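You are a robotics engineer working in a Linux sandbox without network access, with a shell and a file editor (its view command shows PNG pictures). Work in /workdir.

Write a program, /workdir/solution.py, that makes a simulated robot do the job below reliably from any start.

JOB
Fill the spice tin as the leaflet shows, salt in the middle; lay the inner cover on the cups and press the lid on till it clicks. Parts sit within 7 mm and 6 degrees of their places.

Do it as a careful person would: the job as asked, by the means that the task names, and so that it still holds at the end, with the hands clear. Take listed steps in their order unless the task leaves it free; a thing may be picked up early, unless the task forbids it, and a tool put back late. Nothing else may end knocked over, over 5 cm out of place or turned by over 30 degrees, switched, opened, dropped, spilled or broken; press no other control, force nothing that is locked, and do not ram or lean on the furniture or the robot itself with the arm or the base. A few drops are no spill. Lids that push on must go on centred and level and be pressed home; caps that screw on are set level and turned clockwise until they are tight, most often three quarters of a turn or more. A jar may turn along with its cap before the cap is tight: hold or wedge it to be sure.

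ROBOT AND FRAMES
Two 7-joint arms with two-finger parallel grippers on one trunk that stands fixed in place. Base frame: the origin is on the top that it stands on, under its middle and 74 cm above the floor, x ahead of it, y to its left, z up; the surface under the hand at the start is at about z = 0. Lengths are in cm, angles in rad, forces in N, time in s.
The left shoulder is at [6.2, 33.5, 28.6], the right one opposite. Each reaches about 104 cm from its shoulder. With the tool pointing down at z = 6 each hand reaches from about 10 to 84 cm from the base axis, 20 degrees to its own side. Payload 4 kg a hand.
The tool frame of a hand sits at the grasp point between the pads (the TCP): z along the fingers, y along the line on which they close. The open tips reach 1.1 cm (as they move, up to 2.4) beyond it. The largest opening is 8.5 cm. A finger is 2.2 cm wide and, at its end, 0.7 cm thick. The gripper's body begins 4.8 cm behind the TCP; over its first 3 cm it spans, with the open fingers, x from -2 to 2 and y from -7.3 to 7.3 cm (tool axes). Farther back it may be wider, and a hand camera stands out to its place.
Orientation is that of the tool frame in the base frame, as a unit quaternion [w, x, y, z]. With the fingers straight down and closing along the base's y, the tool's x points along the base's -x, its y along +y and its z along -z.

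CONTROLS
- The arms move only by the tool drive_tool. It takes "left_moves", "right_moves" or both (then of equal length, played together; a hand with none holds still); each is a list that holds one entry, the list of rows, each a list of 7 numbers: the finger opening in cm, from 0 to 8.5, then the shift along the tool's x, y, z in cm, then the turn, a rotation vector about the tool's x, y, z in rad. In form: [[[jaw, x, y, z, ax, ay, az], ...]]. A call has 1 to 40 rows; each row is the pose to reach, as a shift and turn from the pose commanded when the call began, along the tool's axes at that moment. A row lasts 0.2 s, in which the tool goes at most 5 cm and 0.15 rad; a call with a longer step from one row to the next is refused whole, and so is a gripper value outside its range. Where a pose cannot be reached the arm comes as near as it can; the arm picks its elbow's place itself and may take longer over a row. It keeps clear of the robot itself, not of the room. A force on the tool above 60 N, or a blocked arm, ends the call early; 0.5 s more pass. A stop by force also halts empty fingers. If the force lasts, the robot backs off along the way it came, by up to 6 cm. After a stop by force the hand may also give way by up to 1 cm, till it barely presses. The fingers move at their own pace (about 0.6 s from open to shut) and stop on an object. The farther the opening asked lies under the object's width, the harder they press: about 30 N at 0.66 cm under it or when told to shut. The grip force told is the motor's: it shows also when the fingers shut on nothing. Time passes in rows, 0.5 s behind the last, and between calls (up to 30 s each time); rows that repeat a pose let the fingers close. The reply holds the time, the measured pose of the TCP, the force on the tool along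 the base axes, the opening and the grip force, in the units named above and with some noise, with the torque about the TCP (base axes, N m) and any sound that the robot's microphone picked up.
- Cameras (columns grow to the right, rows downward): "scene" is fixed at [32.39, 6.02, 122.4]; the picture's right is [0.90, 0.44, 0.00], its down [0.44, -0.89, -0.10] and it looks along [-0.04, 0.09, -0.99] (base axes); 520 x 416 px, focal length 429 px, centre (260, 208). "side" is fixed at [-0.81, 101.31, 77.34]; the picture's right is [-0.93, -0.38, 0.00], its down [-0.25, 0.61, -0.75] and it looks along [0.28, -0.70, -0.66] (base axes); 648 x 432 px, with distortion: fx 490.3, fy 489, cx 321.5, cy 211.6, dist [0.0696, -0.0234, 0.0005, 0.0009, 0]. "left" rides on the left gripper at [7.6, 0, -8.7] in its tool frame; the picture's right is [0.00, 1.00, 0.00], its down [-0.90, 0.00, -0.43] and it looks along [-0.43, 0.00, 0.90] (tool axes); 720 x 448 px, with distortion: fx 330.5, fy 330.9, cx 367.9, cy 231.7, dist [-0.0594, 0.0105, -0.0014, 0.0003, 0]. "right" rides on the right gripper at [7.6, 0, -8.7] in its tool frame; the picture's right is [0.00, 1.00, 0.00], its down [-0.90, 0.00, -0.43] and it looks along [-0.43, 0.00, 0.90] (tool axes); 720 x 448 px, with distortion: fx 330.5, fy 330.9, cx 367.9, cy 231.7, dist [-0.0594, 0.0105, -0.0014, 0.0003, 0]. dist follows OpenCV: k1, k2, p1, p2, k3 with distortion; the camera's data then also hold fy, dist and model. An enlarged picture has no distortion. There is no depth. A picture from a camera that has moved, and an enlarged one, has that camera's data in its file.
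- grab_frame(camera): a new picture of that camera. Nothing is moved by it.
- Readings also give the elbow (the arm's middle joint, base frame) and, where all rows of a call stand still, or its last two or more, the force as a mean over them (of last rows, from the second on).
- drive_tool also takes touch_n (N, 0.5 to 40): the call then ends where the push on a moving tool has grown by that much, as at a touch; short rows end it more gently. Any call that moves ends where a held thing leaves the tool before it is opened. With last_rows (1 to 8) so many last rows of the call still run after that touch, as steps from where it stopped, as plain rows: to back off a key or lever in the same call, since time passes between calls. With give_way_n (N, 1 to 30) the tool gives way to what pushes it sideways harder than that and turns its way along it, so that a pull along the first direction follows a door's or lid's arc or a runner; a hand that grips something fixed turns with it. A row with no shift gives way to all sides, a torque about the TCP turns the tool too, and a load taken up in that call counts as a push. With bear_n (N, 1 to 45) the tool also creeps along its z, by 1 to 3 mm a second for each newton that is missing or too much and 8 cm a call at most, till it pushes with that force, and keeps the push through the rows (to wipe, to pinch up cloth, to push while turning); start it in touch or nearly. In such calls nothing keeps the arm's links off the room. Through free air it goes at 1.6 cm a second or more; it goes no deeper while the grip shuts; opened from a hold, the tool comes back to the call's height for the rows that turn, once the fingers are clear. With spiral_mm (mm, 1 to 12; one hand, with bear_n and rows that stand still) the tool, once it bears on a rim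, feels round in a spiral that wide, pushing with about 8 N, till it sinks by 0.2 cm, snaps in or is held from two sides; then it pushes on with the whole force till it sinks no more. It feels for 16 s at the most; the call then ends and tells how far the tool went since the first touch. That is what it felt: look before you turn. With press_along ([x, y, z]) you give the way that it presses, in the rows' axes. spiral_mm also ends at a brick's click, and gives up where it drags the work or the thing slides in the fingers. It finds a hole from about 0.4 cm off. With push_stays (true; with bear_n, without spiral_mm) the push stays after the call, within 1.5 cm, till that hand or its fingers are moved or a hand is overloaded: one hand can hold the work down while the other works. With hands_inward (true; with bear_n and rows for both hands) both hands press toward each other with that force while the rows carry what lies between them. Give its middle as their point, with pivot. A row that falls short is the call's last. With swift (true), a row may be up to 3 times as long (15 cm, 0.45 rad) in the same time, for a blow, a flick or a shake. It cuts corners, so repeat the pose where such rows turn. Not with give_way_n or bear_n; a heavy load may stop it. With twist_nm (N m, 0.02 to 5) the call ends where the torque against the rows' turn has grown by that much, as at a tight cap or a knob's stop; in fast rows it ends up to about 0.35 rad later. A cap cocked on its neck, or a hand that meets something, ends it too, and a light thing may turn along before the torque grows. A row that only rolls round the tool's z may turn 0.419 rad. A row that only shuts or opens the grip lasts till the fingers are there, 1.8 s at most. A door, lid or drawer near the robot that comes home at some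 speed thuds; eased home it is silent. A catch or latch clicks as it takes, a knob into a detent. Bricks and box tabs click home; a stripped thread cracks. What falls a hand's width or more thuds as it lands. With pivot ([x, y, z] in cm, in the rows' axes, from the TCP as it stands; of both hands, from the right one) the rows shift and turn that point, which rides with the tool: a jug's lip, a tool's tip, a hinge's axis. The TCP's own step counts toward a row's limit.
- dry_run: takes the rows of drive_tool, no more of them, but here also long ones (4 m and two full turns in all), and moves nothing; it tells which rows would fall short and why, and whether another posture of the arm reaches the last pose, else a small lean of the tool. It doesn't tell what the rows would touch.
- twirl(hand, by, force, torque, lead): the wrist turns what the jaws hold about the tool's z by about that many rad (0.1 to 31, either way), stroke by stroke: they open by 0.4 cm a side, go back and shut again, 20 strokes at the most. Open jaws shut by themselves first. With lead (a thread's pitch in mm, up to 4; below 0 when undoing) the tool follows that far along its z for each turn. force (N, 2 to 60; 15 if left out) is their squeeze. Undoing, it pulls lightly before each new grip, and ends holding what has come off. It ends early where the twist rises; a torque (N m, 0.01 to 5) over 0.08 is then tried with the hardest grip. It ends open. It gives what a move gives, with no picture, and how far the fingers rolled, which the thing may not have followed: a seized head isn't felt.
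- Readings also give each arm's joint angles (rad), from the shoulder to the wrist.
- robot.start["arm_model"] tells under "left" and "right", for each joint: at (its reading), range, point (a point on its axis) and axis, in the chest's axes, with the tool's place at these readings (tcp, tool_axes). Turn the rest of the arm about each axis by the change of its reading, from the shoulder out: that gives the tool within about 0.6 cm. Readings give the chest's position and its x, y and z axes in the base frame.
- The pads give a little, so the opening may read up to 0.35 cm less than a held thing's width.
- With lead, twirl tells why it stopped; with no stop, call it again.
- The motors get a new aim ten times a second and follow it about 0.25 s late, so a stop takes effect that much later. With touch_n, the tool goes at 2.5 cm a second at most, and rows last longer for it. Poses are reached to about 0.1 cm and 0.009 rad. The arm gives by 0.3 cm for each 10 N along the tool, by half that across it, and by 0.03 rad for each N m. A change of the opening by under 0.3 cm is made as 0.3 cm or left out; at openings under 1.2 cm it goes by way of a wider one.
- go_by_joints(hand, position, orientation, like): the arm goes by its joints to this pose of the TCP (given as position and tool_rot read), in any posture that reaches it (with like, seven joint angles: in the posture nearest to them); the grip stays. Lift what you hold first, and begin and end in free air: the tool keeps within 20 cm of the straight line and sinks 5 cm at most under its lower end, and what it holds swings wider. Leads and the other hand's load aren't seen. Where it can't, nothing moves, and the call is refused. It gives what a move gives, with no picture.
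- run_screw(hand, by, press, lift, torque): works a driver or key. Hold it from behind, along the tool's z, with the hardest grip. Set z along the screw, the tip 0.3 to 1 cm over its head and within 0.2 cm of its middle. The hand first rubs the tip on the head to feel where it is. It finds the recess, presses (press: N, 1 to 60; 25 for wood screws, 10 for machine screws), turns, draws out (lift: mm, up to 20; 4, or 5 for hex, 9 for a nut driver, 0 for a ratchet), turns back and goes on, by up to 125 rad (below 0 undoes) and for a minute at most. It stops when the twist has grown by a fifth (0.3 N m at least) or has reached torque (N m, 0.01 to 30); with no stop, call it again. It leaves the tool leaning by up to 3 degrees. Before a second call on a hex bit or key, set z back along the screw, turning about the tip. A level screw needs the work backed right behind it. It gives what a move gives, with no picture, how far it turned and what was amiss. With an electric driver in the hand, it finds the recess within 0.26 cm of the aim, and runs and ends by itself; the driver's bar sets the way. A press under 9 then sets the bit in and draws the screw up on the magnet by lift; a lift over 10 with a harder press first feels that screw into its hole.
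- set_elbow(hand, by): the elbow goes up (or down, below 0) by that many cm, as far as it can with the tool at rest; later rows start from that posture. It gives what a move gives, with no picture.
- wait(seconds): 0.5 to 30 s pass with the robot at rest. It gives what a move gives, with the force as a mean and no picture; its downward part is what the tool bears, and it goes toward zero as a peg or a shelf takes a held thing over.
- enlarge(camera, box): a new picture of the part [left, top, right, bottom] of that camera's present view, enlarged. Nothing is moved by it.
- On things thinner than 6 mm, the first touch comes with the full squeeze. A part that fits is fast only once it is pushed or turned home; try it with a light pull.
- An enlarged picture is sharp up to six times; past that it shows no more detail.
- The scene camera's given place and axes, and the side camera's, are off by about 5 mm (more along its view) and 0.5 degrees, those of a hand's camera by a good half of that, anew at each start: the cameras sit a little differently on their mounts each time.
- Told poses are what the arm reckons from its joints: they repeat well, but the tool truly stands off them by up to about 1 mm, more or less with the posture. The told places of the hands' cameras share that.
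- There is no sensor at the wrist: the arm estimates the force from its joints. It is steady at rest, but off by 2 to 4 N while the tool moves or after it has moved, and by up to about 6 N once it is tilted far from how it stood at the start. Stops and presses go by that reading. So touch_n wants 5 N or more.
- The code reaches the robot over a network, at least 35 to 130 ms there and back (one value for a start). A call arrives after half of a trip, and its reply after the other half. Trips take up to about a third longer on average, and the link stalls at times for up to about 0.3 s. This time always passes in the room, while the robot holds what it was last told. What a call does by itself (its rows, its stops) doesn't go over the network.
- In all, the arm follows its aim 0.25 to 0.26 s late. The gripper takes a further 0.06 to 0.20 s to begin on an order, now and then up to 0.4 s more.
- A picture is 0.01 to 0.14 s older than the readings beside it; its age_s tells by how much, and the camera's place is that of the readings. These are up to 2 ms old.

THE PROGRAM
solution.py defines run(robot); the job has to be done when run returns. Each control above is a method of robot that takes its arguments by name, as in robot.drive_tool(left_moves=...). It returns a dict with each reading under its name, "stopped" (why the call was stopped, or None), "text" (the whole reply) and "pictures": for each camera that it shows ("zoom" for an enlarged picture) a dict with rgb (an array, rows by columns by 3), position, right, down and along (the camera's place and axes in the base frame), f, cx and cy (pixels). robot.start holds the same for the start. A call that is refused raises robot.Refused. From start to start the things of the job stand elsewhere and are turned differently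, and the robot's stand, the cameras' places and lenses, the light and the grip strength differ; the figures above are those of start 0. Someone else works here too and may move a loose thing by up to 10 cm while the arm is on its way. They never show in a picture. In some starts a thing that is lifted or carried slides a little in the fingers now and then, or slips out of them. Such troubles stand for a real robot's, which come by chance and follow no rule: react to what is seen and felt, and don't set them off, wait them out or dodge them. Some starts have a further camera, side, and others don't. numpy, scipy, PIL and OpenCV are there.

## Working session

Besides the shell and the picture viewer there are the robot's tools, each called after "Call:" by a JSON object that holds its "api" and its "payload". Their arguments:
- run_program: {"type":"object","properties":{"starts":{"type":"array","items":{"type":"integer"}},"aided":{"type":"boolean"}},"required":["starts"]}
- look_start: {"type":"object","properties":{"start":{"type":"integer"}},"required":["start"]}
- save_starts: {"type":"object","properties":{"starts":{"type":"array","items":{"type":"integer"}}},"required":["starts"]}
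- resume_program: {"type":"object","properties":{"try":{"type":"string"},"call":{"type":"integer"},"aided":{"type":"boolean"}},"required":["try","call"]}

Start 0 reads:
clock: 0.0
left_position: [41.58, 46.89, 35.18]
left_tool_rot: [0.0, -0.001, 1.0, 0.0]
left_wrist_force: [0.0, 0.0, 0.0]
left_wrist_torque: [0.0, 0.0, 0.0]
left_grip_width: 8.53
left_finger_force: 0.1
left_joint angles: [0.318, 0.202, 0.869, 1.552, -0.155, 1.459, -2.587]
left_elbow: [14.69, 30.89, 69.69]
right_position: [36.88, 7.1, 36.0]
right_tool_rot: [0.0, 0.0, 1.0, 0.0]
right_wrist_force: [0.0, 0.0, 0.0]
right_wrist_torque: [0.0, 0.0, 0.0]
right_grip_width: 8.53
right_finger_force: 0.0
right_joint angles: [0.916, 0.473, 0.007, 1.068, -0.003, 1.6, 2.232]
right_elbow: [18.09, -18.1, 65.98]
chest position: [0.0, 0.01, 28.58]
chest axes: [[1.0, -0.0004, 0.0], [0.0004, 1.0, 0.0], [0.0, 0.0, 1.0]]
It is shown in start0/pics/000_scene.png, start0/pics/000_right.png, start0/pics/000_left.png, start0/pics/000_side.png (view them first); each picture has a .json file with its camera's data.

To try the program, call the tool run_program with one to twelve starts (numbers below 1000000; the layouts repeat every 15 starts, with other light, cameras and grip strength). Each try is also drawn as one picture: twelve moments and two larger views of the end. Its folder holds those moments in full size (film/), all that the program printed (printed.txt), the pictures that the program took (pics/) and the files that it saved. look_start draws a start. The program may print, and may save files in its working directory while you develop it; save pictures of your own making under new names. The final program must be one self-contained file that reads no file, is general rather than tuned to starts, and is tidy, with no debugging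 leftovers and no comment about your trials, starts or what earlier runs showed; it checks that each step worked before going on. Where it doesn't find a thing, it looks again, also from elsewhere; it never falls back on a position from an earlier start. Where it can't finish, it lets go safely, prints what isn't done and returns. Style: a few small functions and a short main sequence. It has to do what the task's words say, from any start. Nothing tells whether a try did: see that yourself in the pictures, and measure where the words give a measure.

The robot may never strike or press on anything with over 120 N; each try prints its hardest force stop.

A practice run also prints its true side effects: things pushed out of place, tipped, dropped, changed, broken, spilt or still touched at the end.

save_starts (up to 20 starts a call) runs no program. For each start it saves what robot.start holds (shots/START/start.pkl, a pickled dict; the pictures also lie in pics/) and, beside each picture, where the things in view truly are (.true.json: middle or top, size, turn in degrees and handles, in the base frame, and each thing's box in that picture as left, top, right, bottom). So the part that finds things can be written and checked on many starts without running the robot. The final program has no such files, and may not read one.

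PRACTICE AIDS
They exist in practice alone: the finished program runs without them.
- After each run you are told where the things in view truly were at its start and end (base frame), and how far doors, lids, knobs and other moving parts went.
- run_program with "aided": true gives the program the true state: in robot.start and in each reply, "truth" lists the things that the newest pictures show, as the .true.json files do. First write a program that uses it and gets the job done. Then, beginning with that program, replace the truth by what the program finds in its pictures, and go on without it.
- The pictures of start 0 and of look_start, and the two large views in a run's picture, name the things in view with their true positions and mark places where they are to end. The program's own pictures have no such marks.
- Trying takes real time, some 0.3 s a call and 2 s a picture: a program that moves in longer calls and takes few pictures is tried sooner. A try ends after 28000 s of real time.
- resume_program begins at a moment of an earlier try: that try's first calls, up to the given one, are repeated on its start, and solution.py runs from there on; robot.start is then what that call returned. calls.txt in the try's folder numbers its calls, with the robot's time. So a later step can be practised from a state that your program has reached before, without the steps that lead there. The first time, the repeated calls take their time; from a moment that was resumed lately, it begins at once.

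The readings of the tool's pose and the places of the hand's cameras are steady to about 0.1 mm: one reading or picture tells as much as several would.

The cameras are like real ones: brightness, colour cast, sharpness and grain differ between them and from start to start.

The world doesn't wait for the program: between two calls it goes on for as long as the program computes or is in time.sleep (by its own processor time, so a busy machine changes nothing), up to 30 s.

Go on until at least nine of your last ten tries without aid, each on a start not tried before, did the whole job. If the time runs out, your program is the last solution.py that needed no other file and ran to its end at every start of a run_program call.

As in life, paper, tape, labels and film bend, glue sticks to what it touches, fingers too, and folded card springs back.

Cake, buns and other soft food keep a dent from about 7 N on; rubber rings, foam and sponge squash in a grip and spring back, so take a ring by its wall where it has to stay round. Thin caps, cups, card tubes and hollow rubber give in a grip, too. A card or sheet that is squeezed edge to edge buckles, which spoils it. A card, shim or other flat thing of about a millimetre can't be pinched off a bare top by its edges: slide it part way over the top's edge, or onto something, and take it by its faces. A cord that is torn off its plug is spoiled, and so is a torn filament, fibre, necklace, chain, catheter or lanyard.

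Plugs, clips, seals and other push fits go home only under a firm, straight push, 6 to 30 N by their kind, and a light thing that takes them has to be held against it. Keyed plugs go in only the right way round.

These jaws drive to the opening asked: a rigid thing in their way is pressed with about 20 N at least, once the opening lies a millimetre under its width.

```bash
cd /workdir; ls -laR . | head -60; nproc; python3 -V; for f in start0/pics/*.json; do echo $f; cat $f; echo; done
```

```text
.:
total 16
drwxr-xr-x  4 agent agent 4096 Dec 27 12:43 .
drwxr-xr-x 22 root  root  4096 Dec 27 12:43 ..
drwxr-xr-x  2 agent agent 4096 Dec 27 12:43 pics
drwxr-xr-x  3 agent agent 4096 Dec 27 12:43 start0

./pics:
total 8
drwxr-xr-x 2 agent agent 4096 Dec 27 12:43 .
drwxr-xr-x 4 agent agent 4096 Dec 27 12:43 ..

./start0:
total 12
drwxr-xr-x 3 agent agent 4096 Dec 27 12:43 .
drwxr-xr-x 4 agent agent 4096 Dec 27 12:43 ..
drwxr-xr-x 2 agent agent 4096 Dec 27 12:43 pics

./start0/pics:
total 1616
drwxr-xr-x 2 agent agent   4096 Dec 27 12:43 .
drwxr-xr-x 3 agent agent   4096 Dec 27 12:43 ..
-rw-r--r-- 1 agent agent    270 Jan  1  1970 000_left.json
-rw-r--r-- 1 agent agent 412088 Jan  1  1970 000_left.png
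-rw-r--r-- 1 agent agent    270 Jan  1  1970 000_right.json
-rw-r--r-- 1 agent agent 483147 Jan  1  1970 000_right.png
-rw-r--r-- 1 agent agent    192 Jan  1  1970 000_scene.json
-rw-r--r-- 1 agent agent 322286 Jan  1  1970 000_scene.png
-rw-r--r-- 1 agent agent    272 Jan  1  1970 000_side.json
-rw-r--r-- 1 agent agent 407439 Jan  1  1970 000_side.png
2
Python 3.13.15
start0/pics/000_left.json
{"position": [34.04, 46.9, 43.83], "right": [-0.0024, 1.0, 0.0002], "down": [0.9033, 0.0021, 0.4291], "along": [0.4291, 0.0012, -0.9033], "f": 330.5, "cx": 367.9, "cy": 231.7, "fy": 330.9, "dist": [-0.0594, 0.0105, -0.0014, 0.0003, 0], "model": "radial", "age_s": 0.038}
start0/pics/000_right.json
{"position": [29.2, 7.13, 44.65], "right": [-0.0001, 1.0, 0.0004], "down": [0.9037, -0.0001, 0.4282], "along": [0.4282, 0.0004, -0.9037], "f": 330.5, "cx": 367.9, "cy": 231.7, "fy": 330.9, "dist": [-0.0594, 0.0105, -0.0014, 0.0003, 0], "model": "radial", "age_s": 0.017}
start0/pics/000_scene.json
{"position": [32.39, 6.02, 122.4], "right": [0.8993, 0.4373, 0.0], "down": [0.4351, -0.8948, -0.1007], "along": [-0.044, 0.0906, -0.9949], "f": 429.3, "cx": 260.0, "cy": 208.0, "age_s": 0.119}
start0/pics/000_side.json
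{"position": [-0.81, 101.31, 77.34], "right": [-0.9267, -0.3759, 0.0], "down": [-0.2473, 0.6097, -0.753], "along": [0.283, -0.6978, -0.658], "f": 490.3, "cx": 321.5, "cy": 211.6, "fy": 489.0, "dist": [0.0696, -0.0234, 0.0005, 0.0009, 0], "model": "radial", "age_s": 0.064}
```

View /workdir/start0/pics/000_scene.png

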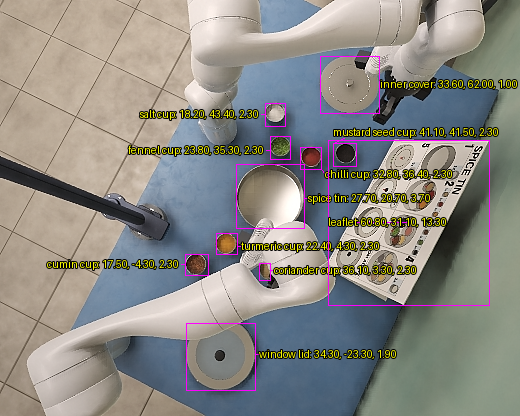

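View /workdir/start0/pics/000_right.png

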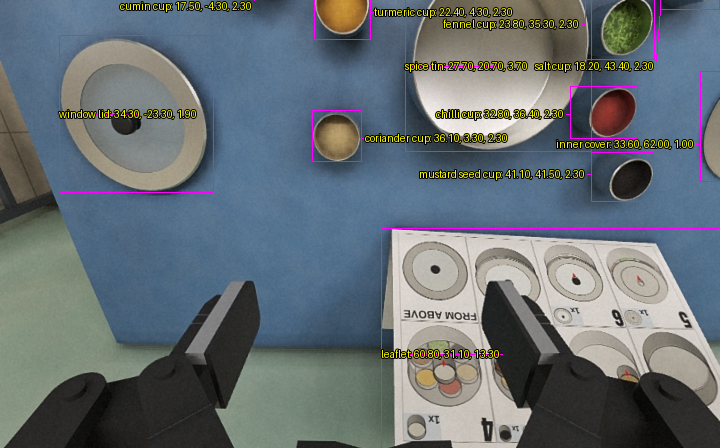

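View /workdir/start0/pics/000_left.png

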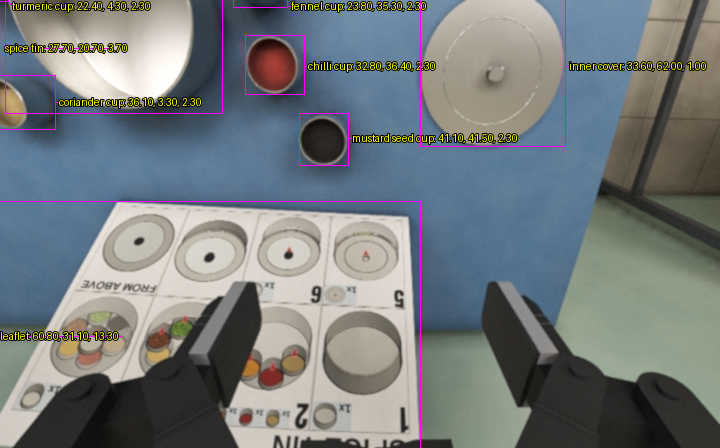

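View /workdir/start0/pics/000_side.png

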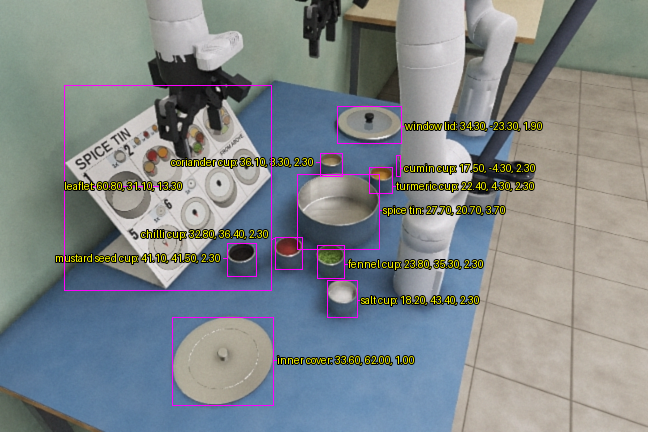

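Call:
{"api": "save_starts", "payload": {"starts": [0,1,2,3,4,5,6,7,8,9,10,11,12,13,14]}}

```text
shots/0: start.pkl, pics/000_scene.true.json, pics/000_right.true.json, pics/000_left.true.json, pics/000_side.true.json
shots/1: start.pkl, pics/000_scene.true.json, pics/000_right.true.json, pics/000_left.true.json, pics/000_side.true.json
shots/2: start.pkl, pics/000_scene.true.json, pics/000_right.true.json, pics/000_left.true.json, pics/000_side.true.json
shots/3: start.pkl, pics/000_scene.true.json, pics/000_right.true.json, pics/000_left.true.json, pics/000_side.true.json
shots/4: start.pkl, pics/000_scene.true.json, pics/000_right.true.json, pics/000_left.true.json, pics/000_side.true.json
shots/5: start.pkl, pics/000_scene.true.json, pics/000_right.true.json, pics/000_left.true.json, pics/000_side.true.json
shots/6: start.pkl, pics/000_scene.true.json, pics/000_right.true.json, pics/000_left.true.json, pics/000_side.true.json
shots/7: start.pkl, pics/000_scene.true.json, pics/000_right.true.json, pics/000_left.true.json, pics/000_side.true.json
shots/8: start.pkl, pics/000_scene.true.json, pics/000_right.true.json, pics/000_left.true.json, pics/000_side.true.json
shots/9: start.pkl, pics/000_scene.true.json, pics/000_right.true.json, pics/000_left.true.json, pics/000_side.true.json
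shots/10: start.pkl, pics/000_scene.true.json, pics/000_right.true.json, pics/000_left.true.json, pics/000_side.true.json
shots/11: start.pkl, pics/000_scene.true.json, pics/000_right.true.json, pics/000_left.true.json, pics/000_side.true.json
shots/12: start.pkl, pics/000_scene.true.json, pics/000_right.true.json, pics/000_left.true.json, pics/000_side.true.json
shots/13: start.pkl, pics/000_scene.true.json, pics/000_right.true.json, pics/000_left.true.json, pics/000_side.true.json
shots/14: start.pkl, pics/000_scene.true.json, pics/000_right.true.json, pics/000_left.true.json, pics/000_side.true.json
```

```bash
cd /workdir; ls -R shots/0 shots/1; cat shots/0/pics/000_scene.true.json; echo; python3 -c "
import pickle
d=pickle.load(open('shots/0/start.pkl','rb'))
for k,v in d.items():
    if k=='pictures':
        for c,p in v.items(): print(c,{a:(b.shape if a=='rgb' else b) for a,b in p.items()})
    else: print(k,v)
"; pip list 2>/dev/null
```

```text
shots/0:
pics
start.pkl

shots/0/pics:
000_left.json
000_left.png
000_left.true.json
000_right.json
000_right.png
000_right.true.json
000_scene.json
000_scene.png
000_scene.true.json
000_side.json
000_side.png
000_side.true.json

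shots/1:
pics
start.pkl

shots/1/pics:
000_left.json
000_left.png
000_left.true.json
000_right.json
000_right.png
000_right.true.json
000_scene.json
000_scene.png
000_scene.true.json
000_side.json
000_side.png
000_side.true.json
{"time_s": 0.0, "things": [{"name": "spice tin", "centre": [27.7, 20.7, 3.7], "size": [18.3, 18.3, 7.4], "yaw": -94.0, "tilt": 0, "foot_top_z": [0.0, 7.4], "box": [236, 164, 304, 228]}, {"name": "salt cup", "centre": [18.2, 43.4, 2.3], "size": [5.7, 5.7, 4.5], "yaw": -93.0, "tilt": 0, "foot_top_z": [0.0, 4.5], "box": [265, 103, 285, 126]}, {"name": "turmeric cup", "centre": [22.4, 4.3, 2.3], "size": [5.7, 5.7, 4.5], "yaw": -98.0, "tilt": 0, "foot_top_z": [0.0, 4.5], "box": [216, 233, 237, 254]}, {"name": "chilli cup", "centre": [32.8, 36.4, 2.3], "size": [5.7, 5.7, 4.5], "yaw": -85.0, "tilt": 0, "foot_top_z": [0.0, 4.5], "box": [300, 147, 321, 169]}, {"name": "coriander cup", "centre": [36.1, 3.3, 2.3], "size": [5.7, 5.7, 4.5], "yaw": -89.0, "tilt": 0, "foot_top_z": [0.0, 4.5], "box": [259, 263, 270, 280]}, {"name": "mustard seed cup", "centre": [41.1, 41.5, 2.3], "size": [5.7, 5.7, 4.5], "yaw": -110.0, "tilt": 0, "foot_top_z": [0.0, 4.5], "box": [333, 143, 356, 166]}, {"name": "fennel cup", "centre": [23.8, 35.3, 2.3], "size": [5.7, 5.7, 4.5], "yaw": -83.0, "tilt": 0, "foot_top_z": [0.0, 4.5], "box": [270, 136, 290, 159]}, {"name": "cumin cup", "centre": [17.5, -4.3, 2.3], "size": [5.7, 5.7, 4.5], "yaw": -95.0, "tilt": 0, "foot_top_z": [0.0, 4.5], "box": [185, 254, 208, 275]}, {"name": "inner cover", "centre": [33.6, 62.0, 1.0], "size": [17.3, 17.3, 1.9], "yaw": -77.0, "tilt": 0, "foot_top_z": [0.0, 1.9], "box": [320, 56, 379, 113]}, {"name": "window lid", "centre": [34.3, -23.3, 1.9], "size": [19.2, 19.2, 3.8], "yaw": -109.0, "tilt": 0, "foot_top_z":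 [0.0, 3.8], "box": [186, 323, 255, 390]}, {"name": "leaflet", "centre": [60.8, 31.1, 13.3], "size": [42.0, 19.3, 26.5], "yaw": -93.0, "tilt": 0, "foot_top_z": [0.0, 26.5], "box": [328, 140, 489, 305]}]}
stopped None
text clock: 0.0
left_position: [41.58, 46.89, 35.18]
left_tool_rot: [0.0, -0.001, 1.0, 0.0]
left_wrist_force: [0.0, 0.0, 0.0]
left_wrist_torque: [0.0, 0.0, 0.0]
left_grip_width: 8.53
left_finger_force: 0.1
left_joint angles: [0.318, 0.202, 0.869, 1.552, -0.155, 1.459, -2.587]
left_elbow: [14.69, 30.89, 69.69]
right_position: [36.88, 7.1, 36.0]
right_tool_rot: [0.0, 0.0, 1.0, 0.0]
right_wrist_force: [0.0, 0.0, 0.0]
right_wrist_torque: [0.0, 0.0, 0.0]
right_grip_width: 8.53
right_finger_force: 0.0
right_joint angles: [0.916, 0.473, 0.007, 1.068, -0.003, 1.6, 2.232]
right_elbow: [18.09, -18.1, 65.98]
chest position: [0.0, 0.01, 28.58]
chest axes: [[1.0, -0.0004, 0.0], [0.0004, 1.0, 0.0], [0.0, 0.0, 1.0]]
clock 0.0
left_position [41.58, 46.89, 35.18]
left_tool_rot [0.0, -0.001, 1.0, 0.0]
left_wrist_force [0.0, 0.0, 0.0]
left_wrist_torque [0.0, 0.0, 0.0]
left_grip_width 8.53
left_finger_force 0.1
left_joint angles [0.318, 0.202, 0.869, 1.552, -0.155, 1.459, -2.587]
left_elbow [14.69, 30.89, 69.69]
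right_position [36.88, 7.1, 36.0]
right_tool_rot [0.0, 0.0, 1.0, 0.0]
right_wrist_force [0.0, 0.0, 0.0]
right_wrist_torque [0.0, 0.0, 0.0]
right_grip_width 8.53
right_finger_force 0.0
right_joint angles [0.916, 0.473, 0.007, 1.068, -0.003, 1.6, 2.232]
right_elbow [18.09, -18.1, 65.98]
chest position [0.0, 0.01, 28.58]
chest axes [[1.0, -0.0004, 0.0], [0.0004, 1.0, 0.0], [0.0, 0.0, 1.0]]
scene {'position': array([ 32.39,   6.02, 122.4 ]), 'right': array([0.8993, 0.4373, 0.    ]), 'down': array([ 0.4351, -0.8948, -0.1007]), 'along': array([-0.044 ,  0.0906, -0.9949]), 'f': 429.3, 'cx': 260.0, 'cy': 208.0, 'age_s': 0.119, 'rgb': (416, 520, 3)}
right {'position': array([29.2 ,  7.13, 44.65]), 'right': array([-1.e-04,  1.e+00,  4.e-04]), 'down': array([ 9.037e-01, -1.000e-04,  4.282e-01]), 'along': array([ 4.282e-01,  4.000e-04, -9.037e-01]), 'f': 330.5, 'cx': 367.9, 'cy': 231.7, 'fy': 330.9, 'dist': array([-0.0594,  0.0105, -0.0014,  0.0003,  0.    ]), 'model': 'radial', 'age_s': 0.017, 'rgb': (448, 720, 3)}
left {'position': array([34.04, 46.9 , 43.83]), 'right': array([-2.4e-03,  1.0e+00,  2.0e-04]), 'down': array([0.9033, 0.0021, 0.4291]), 'along': array([ 0.4291,  0.0012, -0.9033]), 'f': 330.5, 'cx': 367.9, 'cy': 231.7, 'fy': 330.9, 'dist': array([-0.0594,  0.0105, -0.0014,  0.0003,  0.    ]), 'model': 'radial', 'age_s': 0.038, 'rgb': (448, 720, 3)}
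side {'position': array([ -0.81, 101.31,  77.34]), 'right': array([-0.9267, -0.3759,  0.    ]), 'down': array([-0.2473,  0.6097, -0.753 ]), 'along': array([ 0.283 , -0.6978, -0.658 ]), 'f': 490.3, 'cx': 321.5, 'cy': 211.6, 'fy': 489.0, 'dist': array([ 0.0696, -0.0234,  0.0005,  0.0009,  0.    ]), 'model': 'radial', 'age_s': 0.064, 'rgb': (432, 648, 3)}
arm_model {'left': {'at': [0.31782, 0.20193, 0.86848, 1.55177, -0.15516, 1.45944, -2.58623], 'range': [[-3.05433, 3.05433], [-2.19911, 2.19911], [-3.05433, 3.05433], [0.03491, 2.53073], [-3.05433, 3.05433], [-2.04204, 2.04204], [-3.05433, 3.05433]], 'point': [[6.0, 33.0, -12.83], [6.17, 33.51, 0.0], [10.38, 32.8, 20.61], [14.71, 30.94, 41.13], [32.61, 41.36, 38.72], [41.55, 46.92, 37.54], [41.57, 46.9, 20.8]], 'axis': [[0.0, 0.0, -1.0], [0.3125, 0.9499, 0.0], [0.1905, -0.0627, 0.9797], [-0.5085, 0.8473, 0.1531], [0.8432, 0.526, -0.1109], [-0.5294, 0.8484, -0.0005], [0.0005, -0.0002, -1.0]], 'slides': [False, False, False, False, False, False, False], 'tcp': [41.57, 46.9, 6.59], 'tool_axes': [[-1.0, -0.0025, -0.0005], [-0.0025, 1.0, -0.0002], [0.0005, -0.0002, -1.0]]}, 'right': {'at': [0.91577, 0.47351, 0.00733, 1.06762, -0.00367, 1.60082, 2.23263], 'range': [[-3.05433, 3.05433], [-2.19911, 2.19911], [-3.05433, 3.05433], [0.03491, 2.53073], [-3.05433, 3.05433], [-2.04204, 2.04204], [-3.05433, 3.05433]], 'point': [[6.0, -33.0, -12.83], [6.43, -33.33, 0.0], [12.78, -26.11, 18.73], [18.12, -18.11, 37.45], [30.42, -1.28, 38.07], [36.91, 7.09, 38.38], [36.89, 7.1, 21.64]], 'axis': [[0.0, 0.0, 1.0], [-0.793, 0.6092, 0.0], [-0.2778, -0.3616, -0.89], [-0.7889, 0.6145, -0.0034], [-0.6141, -0.7887, -0.0298], [-0.789, 0.6144, 0.0003], [0.0004, 0.0, 1.0]], 'slides': [False, False, False, False, False, False, False], 'tcp': [36.88, 7.1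, 7.43], 'tool_axes': [[-1.0, -0.0002, 0.0004], [-0.0002, 1.0, 0.0], [-0.0004, 0.0, -1.0]]}}
```

```bash
cd /workdir; mkdir -p dev; cat > dev/mont.py <<'E'
import pickle, numpy as np, cv2, json,sys
from PIL import Image
def mont(ims, cols):
    h=max(i.shape[0] for i in ims); w=max(i.shape[1] for i in ims)
    rows=(len(ims)+cols-1)//cols
    out=np.zeros((rows*h,cols*w,3),np.uint8)
    for k,i in enumerate(ims):
        out[k//cols*h:k//cols*h+i.shape[0],k%cols*w:k%cols*w+i.shape[1]]=i
    return out
if __name__=='__main__':
    ims=[]
    for s in range(15):
        d=pickle.load(open(f'shots/{s}/start.pkl','rb'))
        im=d['pictures']['scene']['rgb'].copy()
        cv2.putText(im,str(s),(5,25),0,0.9,(255,0,0),2)
        ims.append(im)
        print(s,list(d['pictures']),d['left_position'],d['right_position'],d['left_tool_rot'],d['right_tool_rot'],d['pictures']['scene']['position'],d['pictures']['scene']['f'],d['chest position'])
        th={}
        for c in d['pictures']:
            for t in json.load(open(f'shots/{s}/pics/000_{c}.true.json'))['things']: th[t['name']]=t
        for n,t in th.items(): print('    ',n,t['centre'],t['size'],t['yaw'])
    Image.fromarray(mont(ims[:9],3)).save('dev/m1.png')
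    Image.fromarray(mont(ims[9:],3)).save('dev/m2.png')
E
python3 dev/mont.py
```

```text
0 ['scene', 'right', 'left', 'side'] [41.58, 46.89, 35.18] [36.88, 7.1, 36.0] [0.0, -0.001, 1.0, 0.0] [0.0, 0.0, 1.0, 0.0] [ 32.39   6.02 122.4 ] 429.3 [0.0, 0.01, 28.58]
     spice tin [27.7, 20.7, 3.7] [18.3, 18.3, 7.4] -94.0
     salt cup [18.2, 43.4, 2.3] [5.7, 5.7, 4.5] -93.0
     turmeric cup [22.4, 4.3, 2.3] [5.7, 5.7, 4.5] -98.0
     chilli cup [32.8, 36.4, 2.3] [5.7, 5.7, 4.5] -85.0
     coriander cup [36.1, 3.3, 2.3] [5.7, 5.7, 4.5] -89.0
     mustard seed cup [41.1, 41.5, 2.3] [5.7, 5.7, 4.5] -110.0
     fennel cup [23.8, 35.3, 2.3] [5.7, 5.7, 4.5] -83.0
     cumin cup [17.5, -4.3, 2.3] [5.7, 5.7, 4.5] -95.0
     inner cover [33.6, 62.0, 1.0] [17.3, 17.3, 1.9] -77.0
     window lid [34.3, -23.3, 1.9] [19.2, 19.2, 3.8] -109.0
     leaflet [60.8, 31.1, 13.3] [42.0, 19.3, 26.5] -93.0
1 ['scene', 'right', 'left', 'side'] [37.69, 50.13, 34.22] [37.64, 1.15, 32.63] [0.001, 0.001, 1.0, 0.001] [0.001, 0.001, 1.0, 0.001] [ 21.56   1.88 119.55] 443.3 [-0.0, 0.01, 28.57]
     spice tin [31.0, 19.9, 3.7] [18.3, 18.3, 7.4] -88.0
     salt cup [14.2, 41.8, 2.3] [5.7, 5.7, 4.5] -112.0
     turmeric cup [14.4, 17.3, 2.3] [5.7, 5.7, 4.5] -120.0
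     chilli cup [30.4, 35.2, 2.3] [5.7, 5.7, 4.5] -101.0
     coriander cup [25.8, 4.4, 2.3] [5.7, 5.7, 4.5] -103.0
     mustard seed cup [33.9, 44.9, 2.3] [5.7, 5.7, 4.5] -110.0
     fennel cup [16.9, 27.1, 2.3] [5.7, 5.7, 4.5] -92.0
     cumin cup [13.5, 1.5, 2.3] [5.7, 5.7, 4.5] -81.0
     inner cover [34.6, 61.5, 1.0] [17.3, 17.3, 1.9] -83.0
     window lid [20.1, -18.1, 1.9] [19.2, 19.2, 3.8] -88.0
     leaflet [56.5, 13.4, 13.3] [42.0, 19.3, 26.5] -101.0
2 ['scene', 'right', 'left', 'side'] [35.03, 52.01, 34.75] [37.63, 1.33, 33.28] [0.0, 0.0, 1.0, 0.0] [0.0, 0.002, 1.0, 0.001] [ 30.11  19.13 117.21] 448.3 [0.01, -0.0, 28.59]
     spice tin [30.9, 19.6, 3.7] [18.3, 18.3, 7.4] -97.0
     salt cup [14.9, 45.2, 2.3] [5.7, 5.7, 4.5] -92.0
     turmeric cup [12.8, 11.3, 2.3] [5.7, 5.7, 4.5] -114.0
     chilli cup [34.4, 35.1, 2.3] [5.7, 5.7, 4.5] -100.0
     coriander cup [38.5, 3.1, 2.3] [5.7, 5.7, 4.5] -101.0
     mustard seed cup [39.2, 46.1, 2.3] [5.7, 5.7, 4.5] -106.0
     fennel cup [25.1, 36.0, 2.3] [5.7, 5.7, 4.5] -70.0
     cumin cup [16.5, -0.7, 2.3] [5.7, 5.7, 4.5] -99.0
     inner cover [20.9, 60.0, 1.0] [17.3, 17.3, 1.9] -98.0
     window lid [40.5, -19.8, 1.9] [19.2, 19.2, 3.8] -98.0
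     leaflet [57.4, 31.7, 13.3] [42.0, 19.3, 26.5] -97.0
3 ['scene', 'right', 'left', 'side'] [46.27, 58.32, 25.35] [37.45, 3.49, 27.24] [0.0, 0.0, 1.0, 0.001] [0.0, 0.001, 1.0, 0.0] [  3.13  -5.01 115.07] 391.1 [0.01, -0.0, 28.57]
     spice tin [31.1, 19.9, 3.7] [18.3, 18.3, 7.4] -83.0
     salt cup [19.6, 42.9, 2.3] [5.7, 5.7, 4.5] -85.0
     turmeric cup [22.4, 4.2, 2.3] [5.7, 5.7, 4.5] -75.0
     chilli cup [33.6, 35.4, 2.3] [5.7, 5.7, 4.5] -87.0
     coriander cup [35.2, 4.5, 2.3] [5.7, 5.7, 4.5] -97.0
     mustard seed cup [29.0, 44.1, 2.3] [5.7, 5.7, 4.5] -106.0
     fennel cup [11.7, 23.6, 2.3] [5.7, 5.7, 4.5] -92.0
     cumin cup [13.1, 7.0, 2.3] [5.7, 5.7, 4.5] -99.0
     inner cover [28.2, 59.1, 1.0] [17.3, 17.3, 1.9] -98.0
     window lid [32.2, -19.4, 1.9] [19.2, 19.2, 3.8] -96.0
     leaflet [57.4, 29.5, 13.3] [42.0, 19.3, 26.5] -81.0
4 ['scene', 'right', 'left', 'side'] [44.45, 58.17, 27.57] [37.6, 2.75, 29.23] [0.0, 0.001, 1.0, 0.0] [0.001, 0.0, 1.0, 0.0] [-2.5150e+01  8.0000e-02  1.4056e+02] 571.5 [0.0, -0.01, 28.57]
     spice tin [31.3, 19.4, 3.7] [18.3, 18.3, 7.4] -89.0
     salt cup [13.5, 44.2, 2.3] [5.7, 5.7, 4.5] -61.0
     turmeric cup [14.3, 7.3, 2.3] [5.7, 5.7, 4.5] -110.0
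     chilli cup [34.4, 34.1, 2.3] [5.7, 5.7, 4.5] -99.0
     coriander cup [33.7, 3.1, 2.3] [5.7, 5.7, 4.5] -87.0
     mustard seed cup [34.7, 44.3, 2.3] [5.7, 5.7, 4.5] -104.0
     fennel cup [25.7, 39.5, 2.3] [5.7, 5.7, 4.5] -89.0
     cumin cup [21.1, -2.8, 2.3] [5.7, 5.7, 4.5] -61.0
     inner cover [22.6, 59.9, 1.0] [17.3, 17.3, 1.9] -79.0
     window lid [37.6, -13.5, 1.9] [19.2, 19.2, 3.8] -91.0
     leaflet [55.3, 24.1, 13.3] [42.0, 19.3, 26.5] -82.0
5 ['scene', 'right', 'left', 'side'] [44.37, 48.88, 33.68] [37.43, 3.47, 35.75] [0.0, 0.0, 1.0, 0.0] [-0.001, 0.0, 1.0, 0.0] [ 10.69   0.19 122.31] 358.2 [-0.01, -0.0, 28.58]
     spice tin [23.7, 12.6, 3.7] [18.3, 18.3, 7.4] -137.0
     salt cup [18.2, 35.0, 2.3] [5.7, 5.7, 4.5] -118.0
     turmeric cup [2.3, 15.8, 2.3] [5.7, 5.7, 4.5] -112.0
     chilli cup [36.0, 21.0, 2.3] [5.7, 5.7, 4.5] -130.0
     coriander cup [9.6, 5.7, 2.3] [5.7, 5.7, 4.5] -157.0
     mustard seed cup [41.1, 27.8, 2.3] [5.7, 5.7, 4.5] -149.0
     fennel cup [27.6, 29.2, 2.3] [5.7, 5.7, 4.5] -133.0
     cumin cup [-7.1, 9.3, 2.3] [5.7, 5.7, 4.5] -126.0
     inner cover [52.2, 41.8, 1.0] [17.3, 17.3, 1.9] -169.0
     window lid [-5.4, -19.2, 1.9] [19.2, 19.2, 3.8] -140.0
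     leaflet [46.1, -0.9, 13.3] [42.0, 19.3, 26.5] -139.0
6 ['scene', 'right', 'left', 'side'] [41.57, 48.63, 29.34] [37.05, 6.45, 27.51] [-0.001, 0.0, 1.0, 0.001] [0.001, 0.0, 1.0, 0.001] [  1.64  -7.51 122.52] 460.3 [0.0, -0.02, 28.58]
     spice tin [29.8, 19.1, 3.7] [18.3, 18.3, 7.4] -92.0
     salt cup [16.5, 44.6, 2.3] [5.7, 5.7, 4.5] -85.0
     turmeric cup [11.7, 12.7, 2.3] [5.7, 5.7, 4.5] -86.0
     chilli cup [34.9, 36.0, 2.3] [5.7, 5.7, 4.5] -96.0
     coriander cup [20.7, 3.9, 2.3] [5.7, 5.7, 4.5] -98.0
     mustard seed cup [29.0, 44.5, 2.3] [5.7, 5.7, 4.5] -86.0
     fennel cup [21.6, 35.7, 2.3] [5.7, 5.7, 4.5] -57.0
     cumin cup [11.0, 0.8, 2.3] [5.7, 5.7, 4.5] -66.0
     inner cover [38.4, 60.9, 1.0] [17.3, 17.3, 1.9] -120.0
     window lid [26.0, -21.1, 1.9] [19.2, 19.2, 3.8] -63.0
     leaflet [62.3, 14.1, 13.3] [42.0, 19.3, 26.5] -91.0
7 ['scene', 'right', 'left', 'side'] [38.69, 49.31, 31.74] [37.63, 1.12, 27.81] [0.0, 0.0, 1.0, 0.0] [0.0, 0.001, 1.0, 0.0] [ -6.05   0.13 119.76] 563.5 [-0.01, -0.03, 28.59]
     spice tin [33.4, 20.0, 3.7] [18.3, 18.3, 7.4] -92.0
     salt cup [14.8, 44.2, 2.3] [5.7, 5.7, 4.5] -69.0
     turmeric cup [17.6, 10.9, 2.3] [5.7, 5.7, 4.5] -114.0
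     chilli cup [35.7, 34.4, 2.3] [5.7, 5.7, 4.5] -84.0
     coriander cup [33.2, 3.3, 2.3] [5.7, 5.7, 4.5] -83.0
     mustard seed cup [23.9, 44.0, 2.3] [5.7, 5.7, 4.5] -106.0
     fennel cup [17.3, 23.0, 2.3] [5.7, 5.7, 4.5] -73.0
     cumin cup [16.2, 0.9, 2.3] [5.7, 5.7, 4.5] -84.0
     inner cover [38.0, 60.5, 1.0] [17.3, 17.3, 1.9] -101.0
     window lid [34.2, -22.4, 1.9] [19.2, 19.2, 3.8] -123.0
     leaflet [60.9, 21.7, 13.3] [42.0, 19.3, 26.5] -95.0
8 ['scene', 'right', 'left', 'side'] [43.68, 61.29, 29.34] [36.94, 7.02, 35.97] [0.0, 0.001, 1.0, 0.0] [0.0, 0.0, 1.0, 0.0] [ -7.41   6.24 118.38] 557.2 [0.02, -0.01, 28.57]
     spice tin [31.2, 19.4, 3.7] [18.3, 18.3, 7.4] -91.0
     salt cup [21.8, 46.0, 2.3] [5.7, 5.7, 4.5] -54.0
     turmeric cup [12.3, 15.5, 2.3] [5.7, 5.7, 4.5] -102.0
     chilli cup [38.7, 39.0, 2.3] [5.7, 5.7, 4.5] -86.0
     coriander cup [32.6, 3.7, 2.3] [5.7, 5.7, 4.5] -87.0
     mustard seed cup [34.0, 46.8, 2.3] [5.7, 5.7, 4.5] -95.0
     fennel cup [18.6, 34.0, 2.3] [5.7, 5.7, 4.5] -87.0
     cumin cup [17.1, -2.3, 2.3] [5.7, 5.7, 4.5] -127.0
     inner cover [41.0, 60.8, 1.0] [17.3, 17.3, 1.9] -85.0
     window lid [41.7, -15.8, 1.9] [19.2, 19.2, 3.8] -86.0
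     leaflet [54.1, 22.9, 13.3] [42.0, 19.3, 26.5] -92.0
9 ['scene', 'right', 'left', 'side'] [45.81, 59.68, 29.08] [36.97, 6.93, 35.95] [0.0, 0.001, 1.0, 0.0] [-0.001, 0.0, 1.0, -0.001] [-21.11  -1.03 144.91] 571.5 [0.0, -0.0, 28.58]
     spice tin [31.6, 19.6, 3.7] [18.3, 18.3, 7.4] -92.0
     salt cup [13.6, 44.0, 2.3] [5.7, 5.7, 4.5] -95.0
     turmeric cup [13.2, 13.5, 2.3] [5.7, 5.7, 4.5] -119.0
     chilli cup [31.9, 34.7, 2.3] [5.7, 5.7, 4.5] -115.0
     coriander cup [34.3, 4.2, 2.3] [5.7, 5.7, 4.5] -76.0
     mustard seed cup [37.0, 45.3, 2.3] [5.7, 5.7, 4.5] -65.0
     fennel cup [15.6, 24.0, 2.3] [5.7, 5.7, 4.5] -109.0
     cumin cup [18.5, -4.0, 2.3] [5.7, 5.7, 4.5] -87.0
     inner cover [20.7, 60.4, 1.0] [17.3, 17.3, 1.9] -89.0
     window lid [29.7, -21.7, 1.9] [19.2, 19.2, 3.8] -93.0
     leaflet [57.6, 30.8, 13.3] [42.0, 19.3, 26.5] -78.0
10 ['scene', 'right', 'left', 'side'] [42.34, 57.26, 28.51] [37.6, 1.28, 28.73] [0.001, 0.001, 1.0, 0.0] [0.0, 0.0, 1.0, 0.001] [ -8.81  16.41 113.45] 519.0 [0.01, -0.01, 28.58]
     spice tin [33.2, 20.9, 3.7] [18.3, 18.3, 7.4] -87.0
     salt cup [21.0, 43.5, 2.3] [5.7, 5.7, 4.5] -77.0
     turmeric cup [17.0, 14.0, 2.3] [5.7, 5.7, 4.5] -60.0
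     chilli cup [40.1, 35.4, 2.3] [5.7, 5.7, 4.5] -94.0
     coriander cup [31.3, 4.8, 2.3] [5.7, 5.7, 4.5] -64.0
     mustard seed cup [31.3, 38.7, 2.3] [5.7, 5.7, 4.5] -97.0
     fennel cup [15.1, 25.3, 2.3] [5.7, 5.7, 4.5] -101.0
     cumin cup [14.0, 2.1, 2.3] [5.7, 5.7, 4.5] -64.0
     inner cover [21.0, 58.3, 1.0] [17.3, 17.3, 1.9] -97.0
     window lid [34.5, -21.6, 1.9] [19.2, 19.2, 3.8] -82.0
     leaflet [59.1, 13.2, 13.3] [42.0, 19.3, 26.5] -91.0
11 ['scene', 'right', 'left', 'side'] [42.22, 62.27, 31.27] [37.18, 6.1, 31.69] [0.001, 0.002, 1.0, 0.001] [0.0, 0.0, 1.0, 0.002] [ 49.91  32.44 113.88] 531.6 [-0.0, -0.0, 28.57]
     spice tin [34.9, 20.8, 3.7] [18.3, 18.3, 7.4] -87.0
     salt cup [12.0, 41.6, 2.3] [5.7, 5.7, 4.5] -87.0
     turmeric cup [12.2, 15.2, 2.3] [5.7, 5.7, 4.5] -101.0
     chilli cup [39.4, 35.2, 2.3] [5.7, 5.7, 4.5] -91.0
     coriander cup [40.4, 5.7, 2.3] [5.7, 5.7, 4.5] -127.0
     mustard seed cup [29.5, 43.5, 2.3] [5.7, 5.7, 4.5] -77.0
     fennel cup [17.4, 30.5, 2.3] [5.7, 5.7, 4.5] -107.0
     cumin cup [18.0, -2.2, 2.3] [5.7, 5.7, 4.5] -79.0
     inner cover [30.4, 63.0, 1.0] [17.3, 17.3, 1.9] -88.0
     window lid [40.5, -14.0, 1.9] [19.2, 19.2, 3.8] -106.0
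     leaflet [56.3, 20.9, 13.3] [42.0, 19.3, 26.5] -90.0
12 ['scene', 'right', 'left', 'side'] [42.24, 56.17, 32.11] [37.35, 4.74, 29.32] [0.001, 0.001, 1.0, 0.001] [0.0, 0.0, 1.0, 0.0] [ 22.31  -5.97 118.98] 448.3 [0.03, 0.01, 28.58]
     spice tin [32.1, 20.9, 3.7] [18.3, 18.3, 7.4] -88.0
     salt cup [23.3, 44.7, 2.3] [5.7, 5.7, 4.5] -102.0
     turmeric cup [15.1, 11.8, 2.3] [5.7, 5.7, 4.5] -67.0
     chilli cup [30.5, 34.9, 2.3] [5.7, 5.7, 4.5] -91.0
     coriander cup [32.4, 5.8, 2.3] [5.7, 5.7, 4.5] -105.0
     mustard seed cup [37.2, 43.3, 2.3] [5.7, 5.7, 4.5] -65.0
     fennel cup [12.0, 21.3, 2.3] [5.7, 5.7, 4.5] -57.0
     cumin cup [16.9, -6.0, 2.3] [5.7, 5.7, 4.5] -67.0
     inner cover [29.0, 61.3, 1.0] [17.3, 17.3, 1.9] -83.0
     window lid [31.2, -22.9, 1.9] [19.2, 19.2, 3.8] -83.0
     leaflet [57.1, 19.6, 13.3] [42.0, 19.3, 26.5] -78.0
13 ['scene', 'right', 'left', 'side'] [43.45, 61.41, 24.99] [37.67, 0.68, 29.98] [0.0, 0.0, 1.0, 0.0] [0.001, -0.003, 1.0, -0.001] [-15.73   4.56 109.47] 487.9 [-0.01, -0.0, 28.57]
     spice tin [28.6, 20.9, 3.7] [18.3, 18.3, 7.4] -91.0
     salt cup [21.1, 43.7, 2.3] [5.7, 5.7, 4.5] -84.0
     turmeric cup [14.0, 10.9, 2.3] [5.7, 5.7, 4.5] -71.0
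     chilli cup [32.5, 35.2, 2.3] [5.7, 5.7, 4.5] -89.0
     coriander cup [31.8, 3.8, 2.3] [5.7, 5.7, 4.5] -120.0
     mustard seed cup [31.1, 44.0, 2.3] [5.7, 5.7, 4.5] -68.0
     fennel cup [23.4, 35.6, 2.3] [5.7, 5.7, 4.5] -96.0
     cumin cup [11.9, -0.1, 2.3] [5.7, 5.7, 4.5] -103.0
     inner cover [18.1, 60.1, 1.0] [17.3, 17.3, 1.9] -88.0
     window lid [40.4, -20.1, 1.9] [19.2, 19.2, 3.8] -114.0
     leaflet [58.7, 18.4, 13.3] [42.0, 19.3, 26.5] -97.0
14 ['scene', 'right', 'left', 'side'] [49.19, 53.24, 28.82] [37.59, -0.03, 28.36] [0.001, 0.0, 1.0, 0.0] [0.0, 0.0, 1.0, 0.0] [ 27.65   6.56 120.96] 571.5 [-0.02, 0.02, 28.59]
     spice tin [31.5, 19.8, 3.7] [18.3, 18.3, 7.4] -91.0
     salt cup [16.9, 43.2, 2.3] [5.7, 5.7, 4.5] -78.0
     turmeric cup [11.3, 12.8, 2.3] [5.7, 5.7, 4.5] -76.0
     chilli cup [37.7, 34.8, 2.3] [5.7, 5.7, 4.5] -90.0
     coriander cup [37.5, 2.0, 2.3] [5.7, 5.7, 4.5] -117.0
     mustard seed cup [25.5, 43.1, 2.3] [5.7, 5.7, 4.5] -79.0
     fennel cup [16.3, 24.2, 2.3] [5.7, 5.7, 4.5] -123.0
     cumin cup [12.8, 1.0, 2.3] [5.7, 5.7, 4.5] -108.0
     inner cover [32.5, 59.9, 1.0] [17.3, 17.3, 1.9] -117.0
     window lid [27.1, -18.2, 1.9] [19.2, 19.2, 3.8] -88.0
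     leaflet [53.6, 14.8, 13.3] [42.0, 19.3, 26.5] -91.0
```

View /workdir/dev/m1.png

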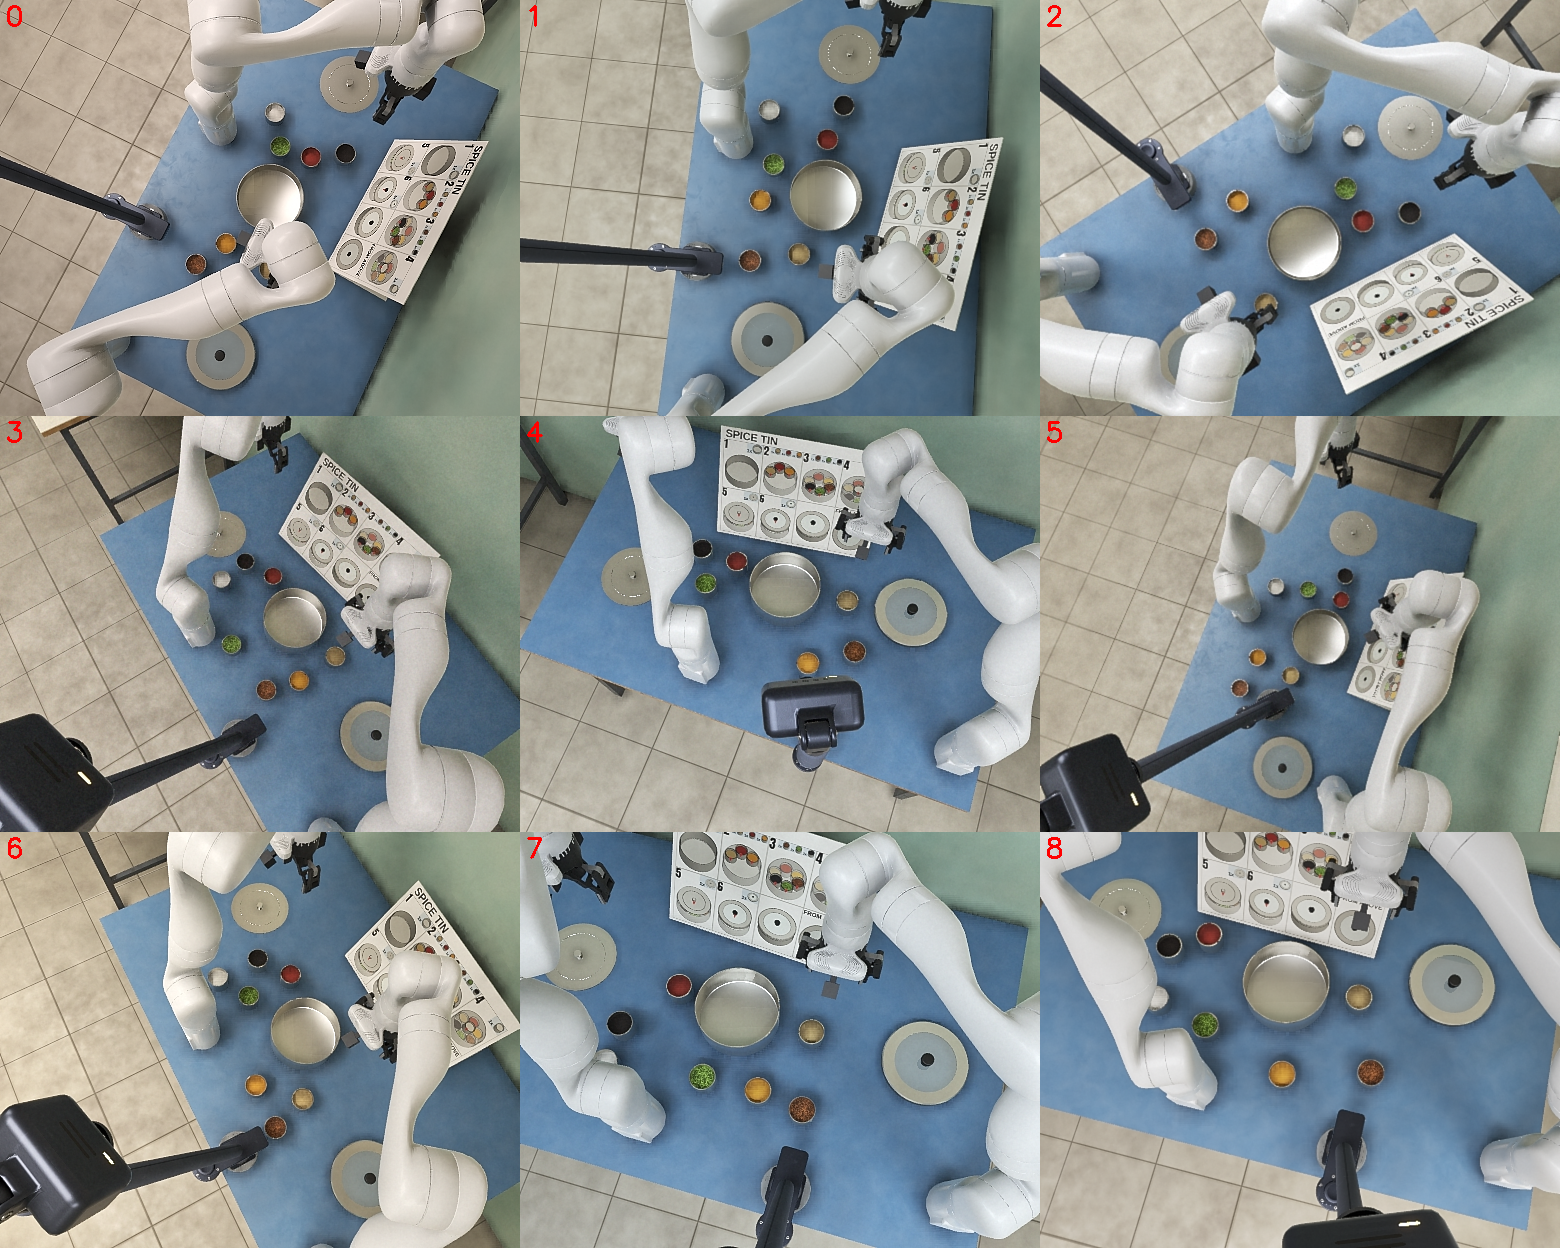

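View /workdir/dev/m2.png

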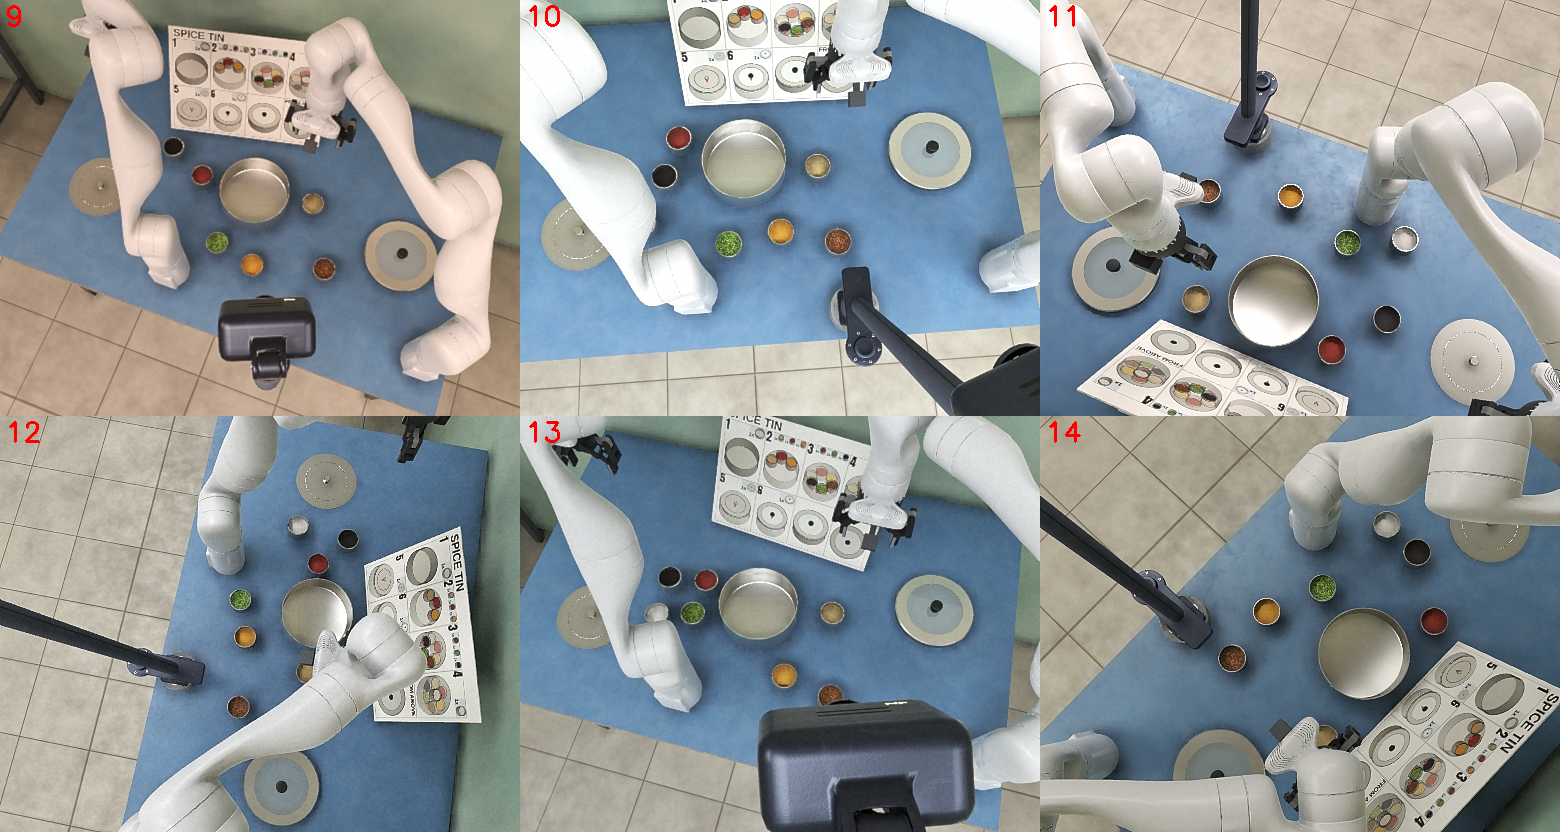

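```bash
cd /workdir; cat > solution.py <<'E'
import numpy as np
def run(robot):
    t=[x for x in robot.start['truth']] if isinstance(robot.start['truth'],list) else robot.start['truth']
    print(t)
    r=robot.enlarge(camera='scene',box=[340,120,500,300])
    print({k:(v if k!='rgb' else v.shape) for k,v in r['pictures']['zoom'].items()})
    print(r.keys())
    print(r['text'])
    r=robot.enlarge(camera='side',box=[60,80,280,290])
    r=robot.enlarge(camera='left',box=[0,190,430,448])
    r=robot.enlarge(camera='right',box=[370,220,720,448])
    r=robot.enlarge(camera='right',box=[40,20,230,200])
    r=robot.enlarge(camera='left',box=[400,0,590,160])
    r=robot.enlarge(camera='side',box=[280,150,400,270])
    r=robot.enlarge(camera='side',box=[320,90,420,160])
    r=robot.enlarge(camera='side',box=[160,300,290,420])
E
```

```text
(no output)
```

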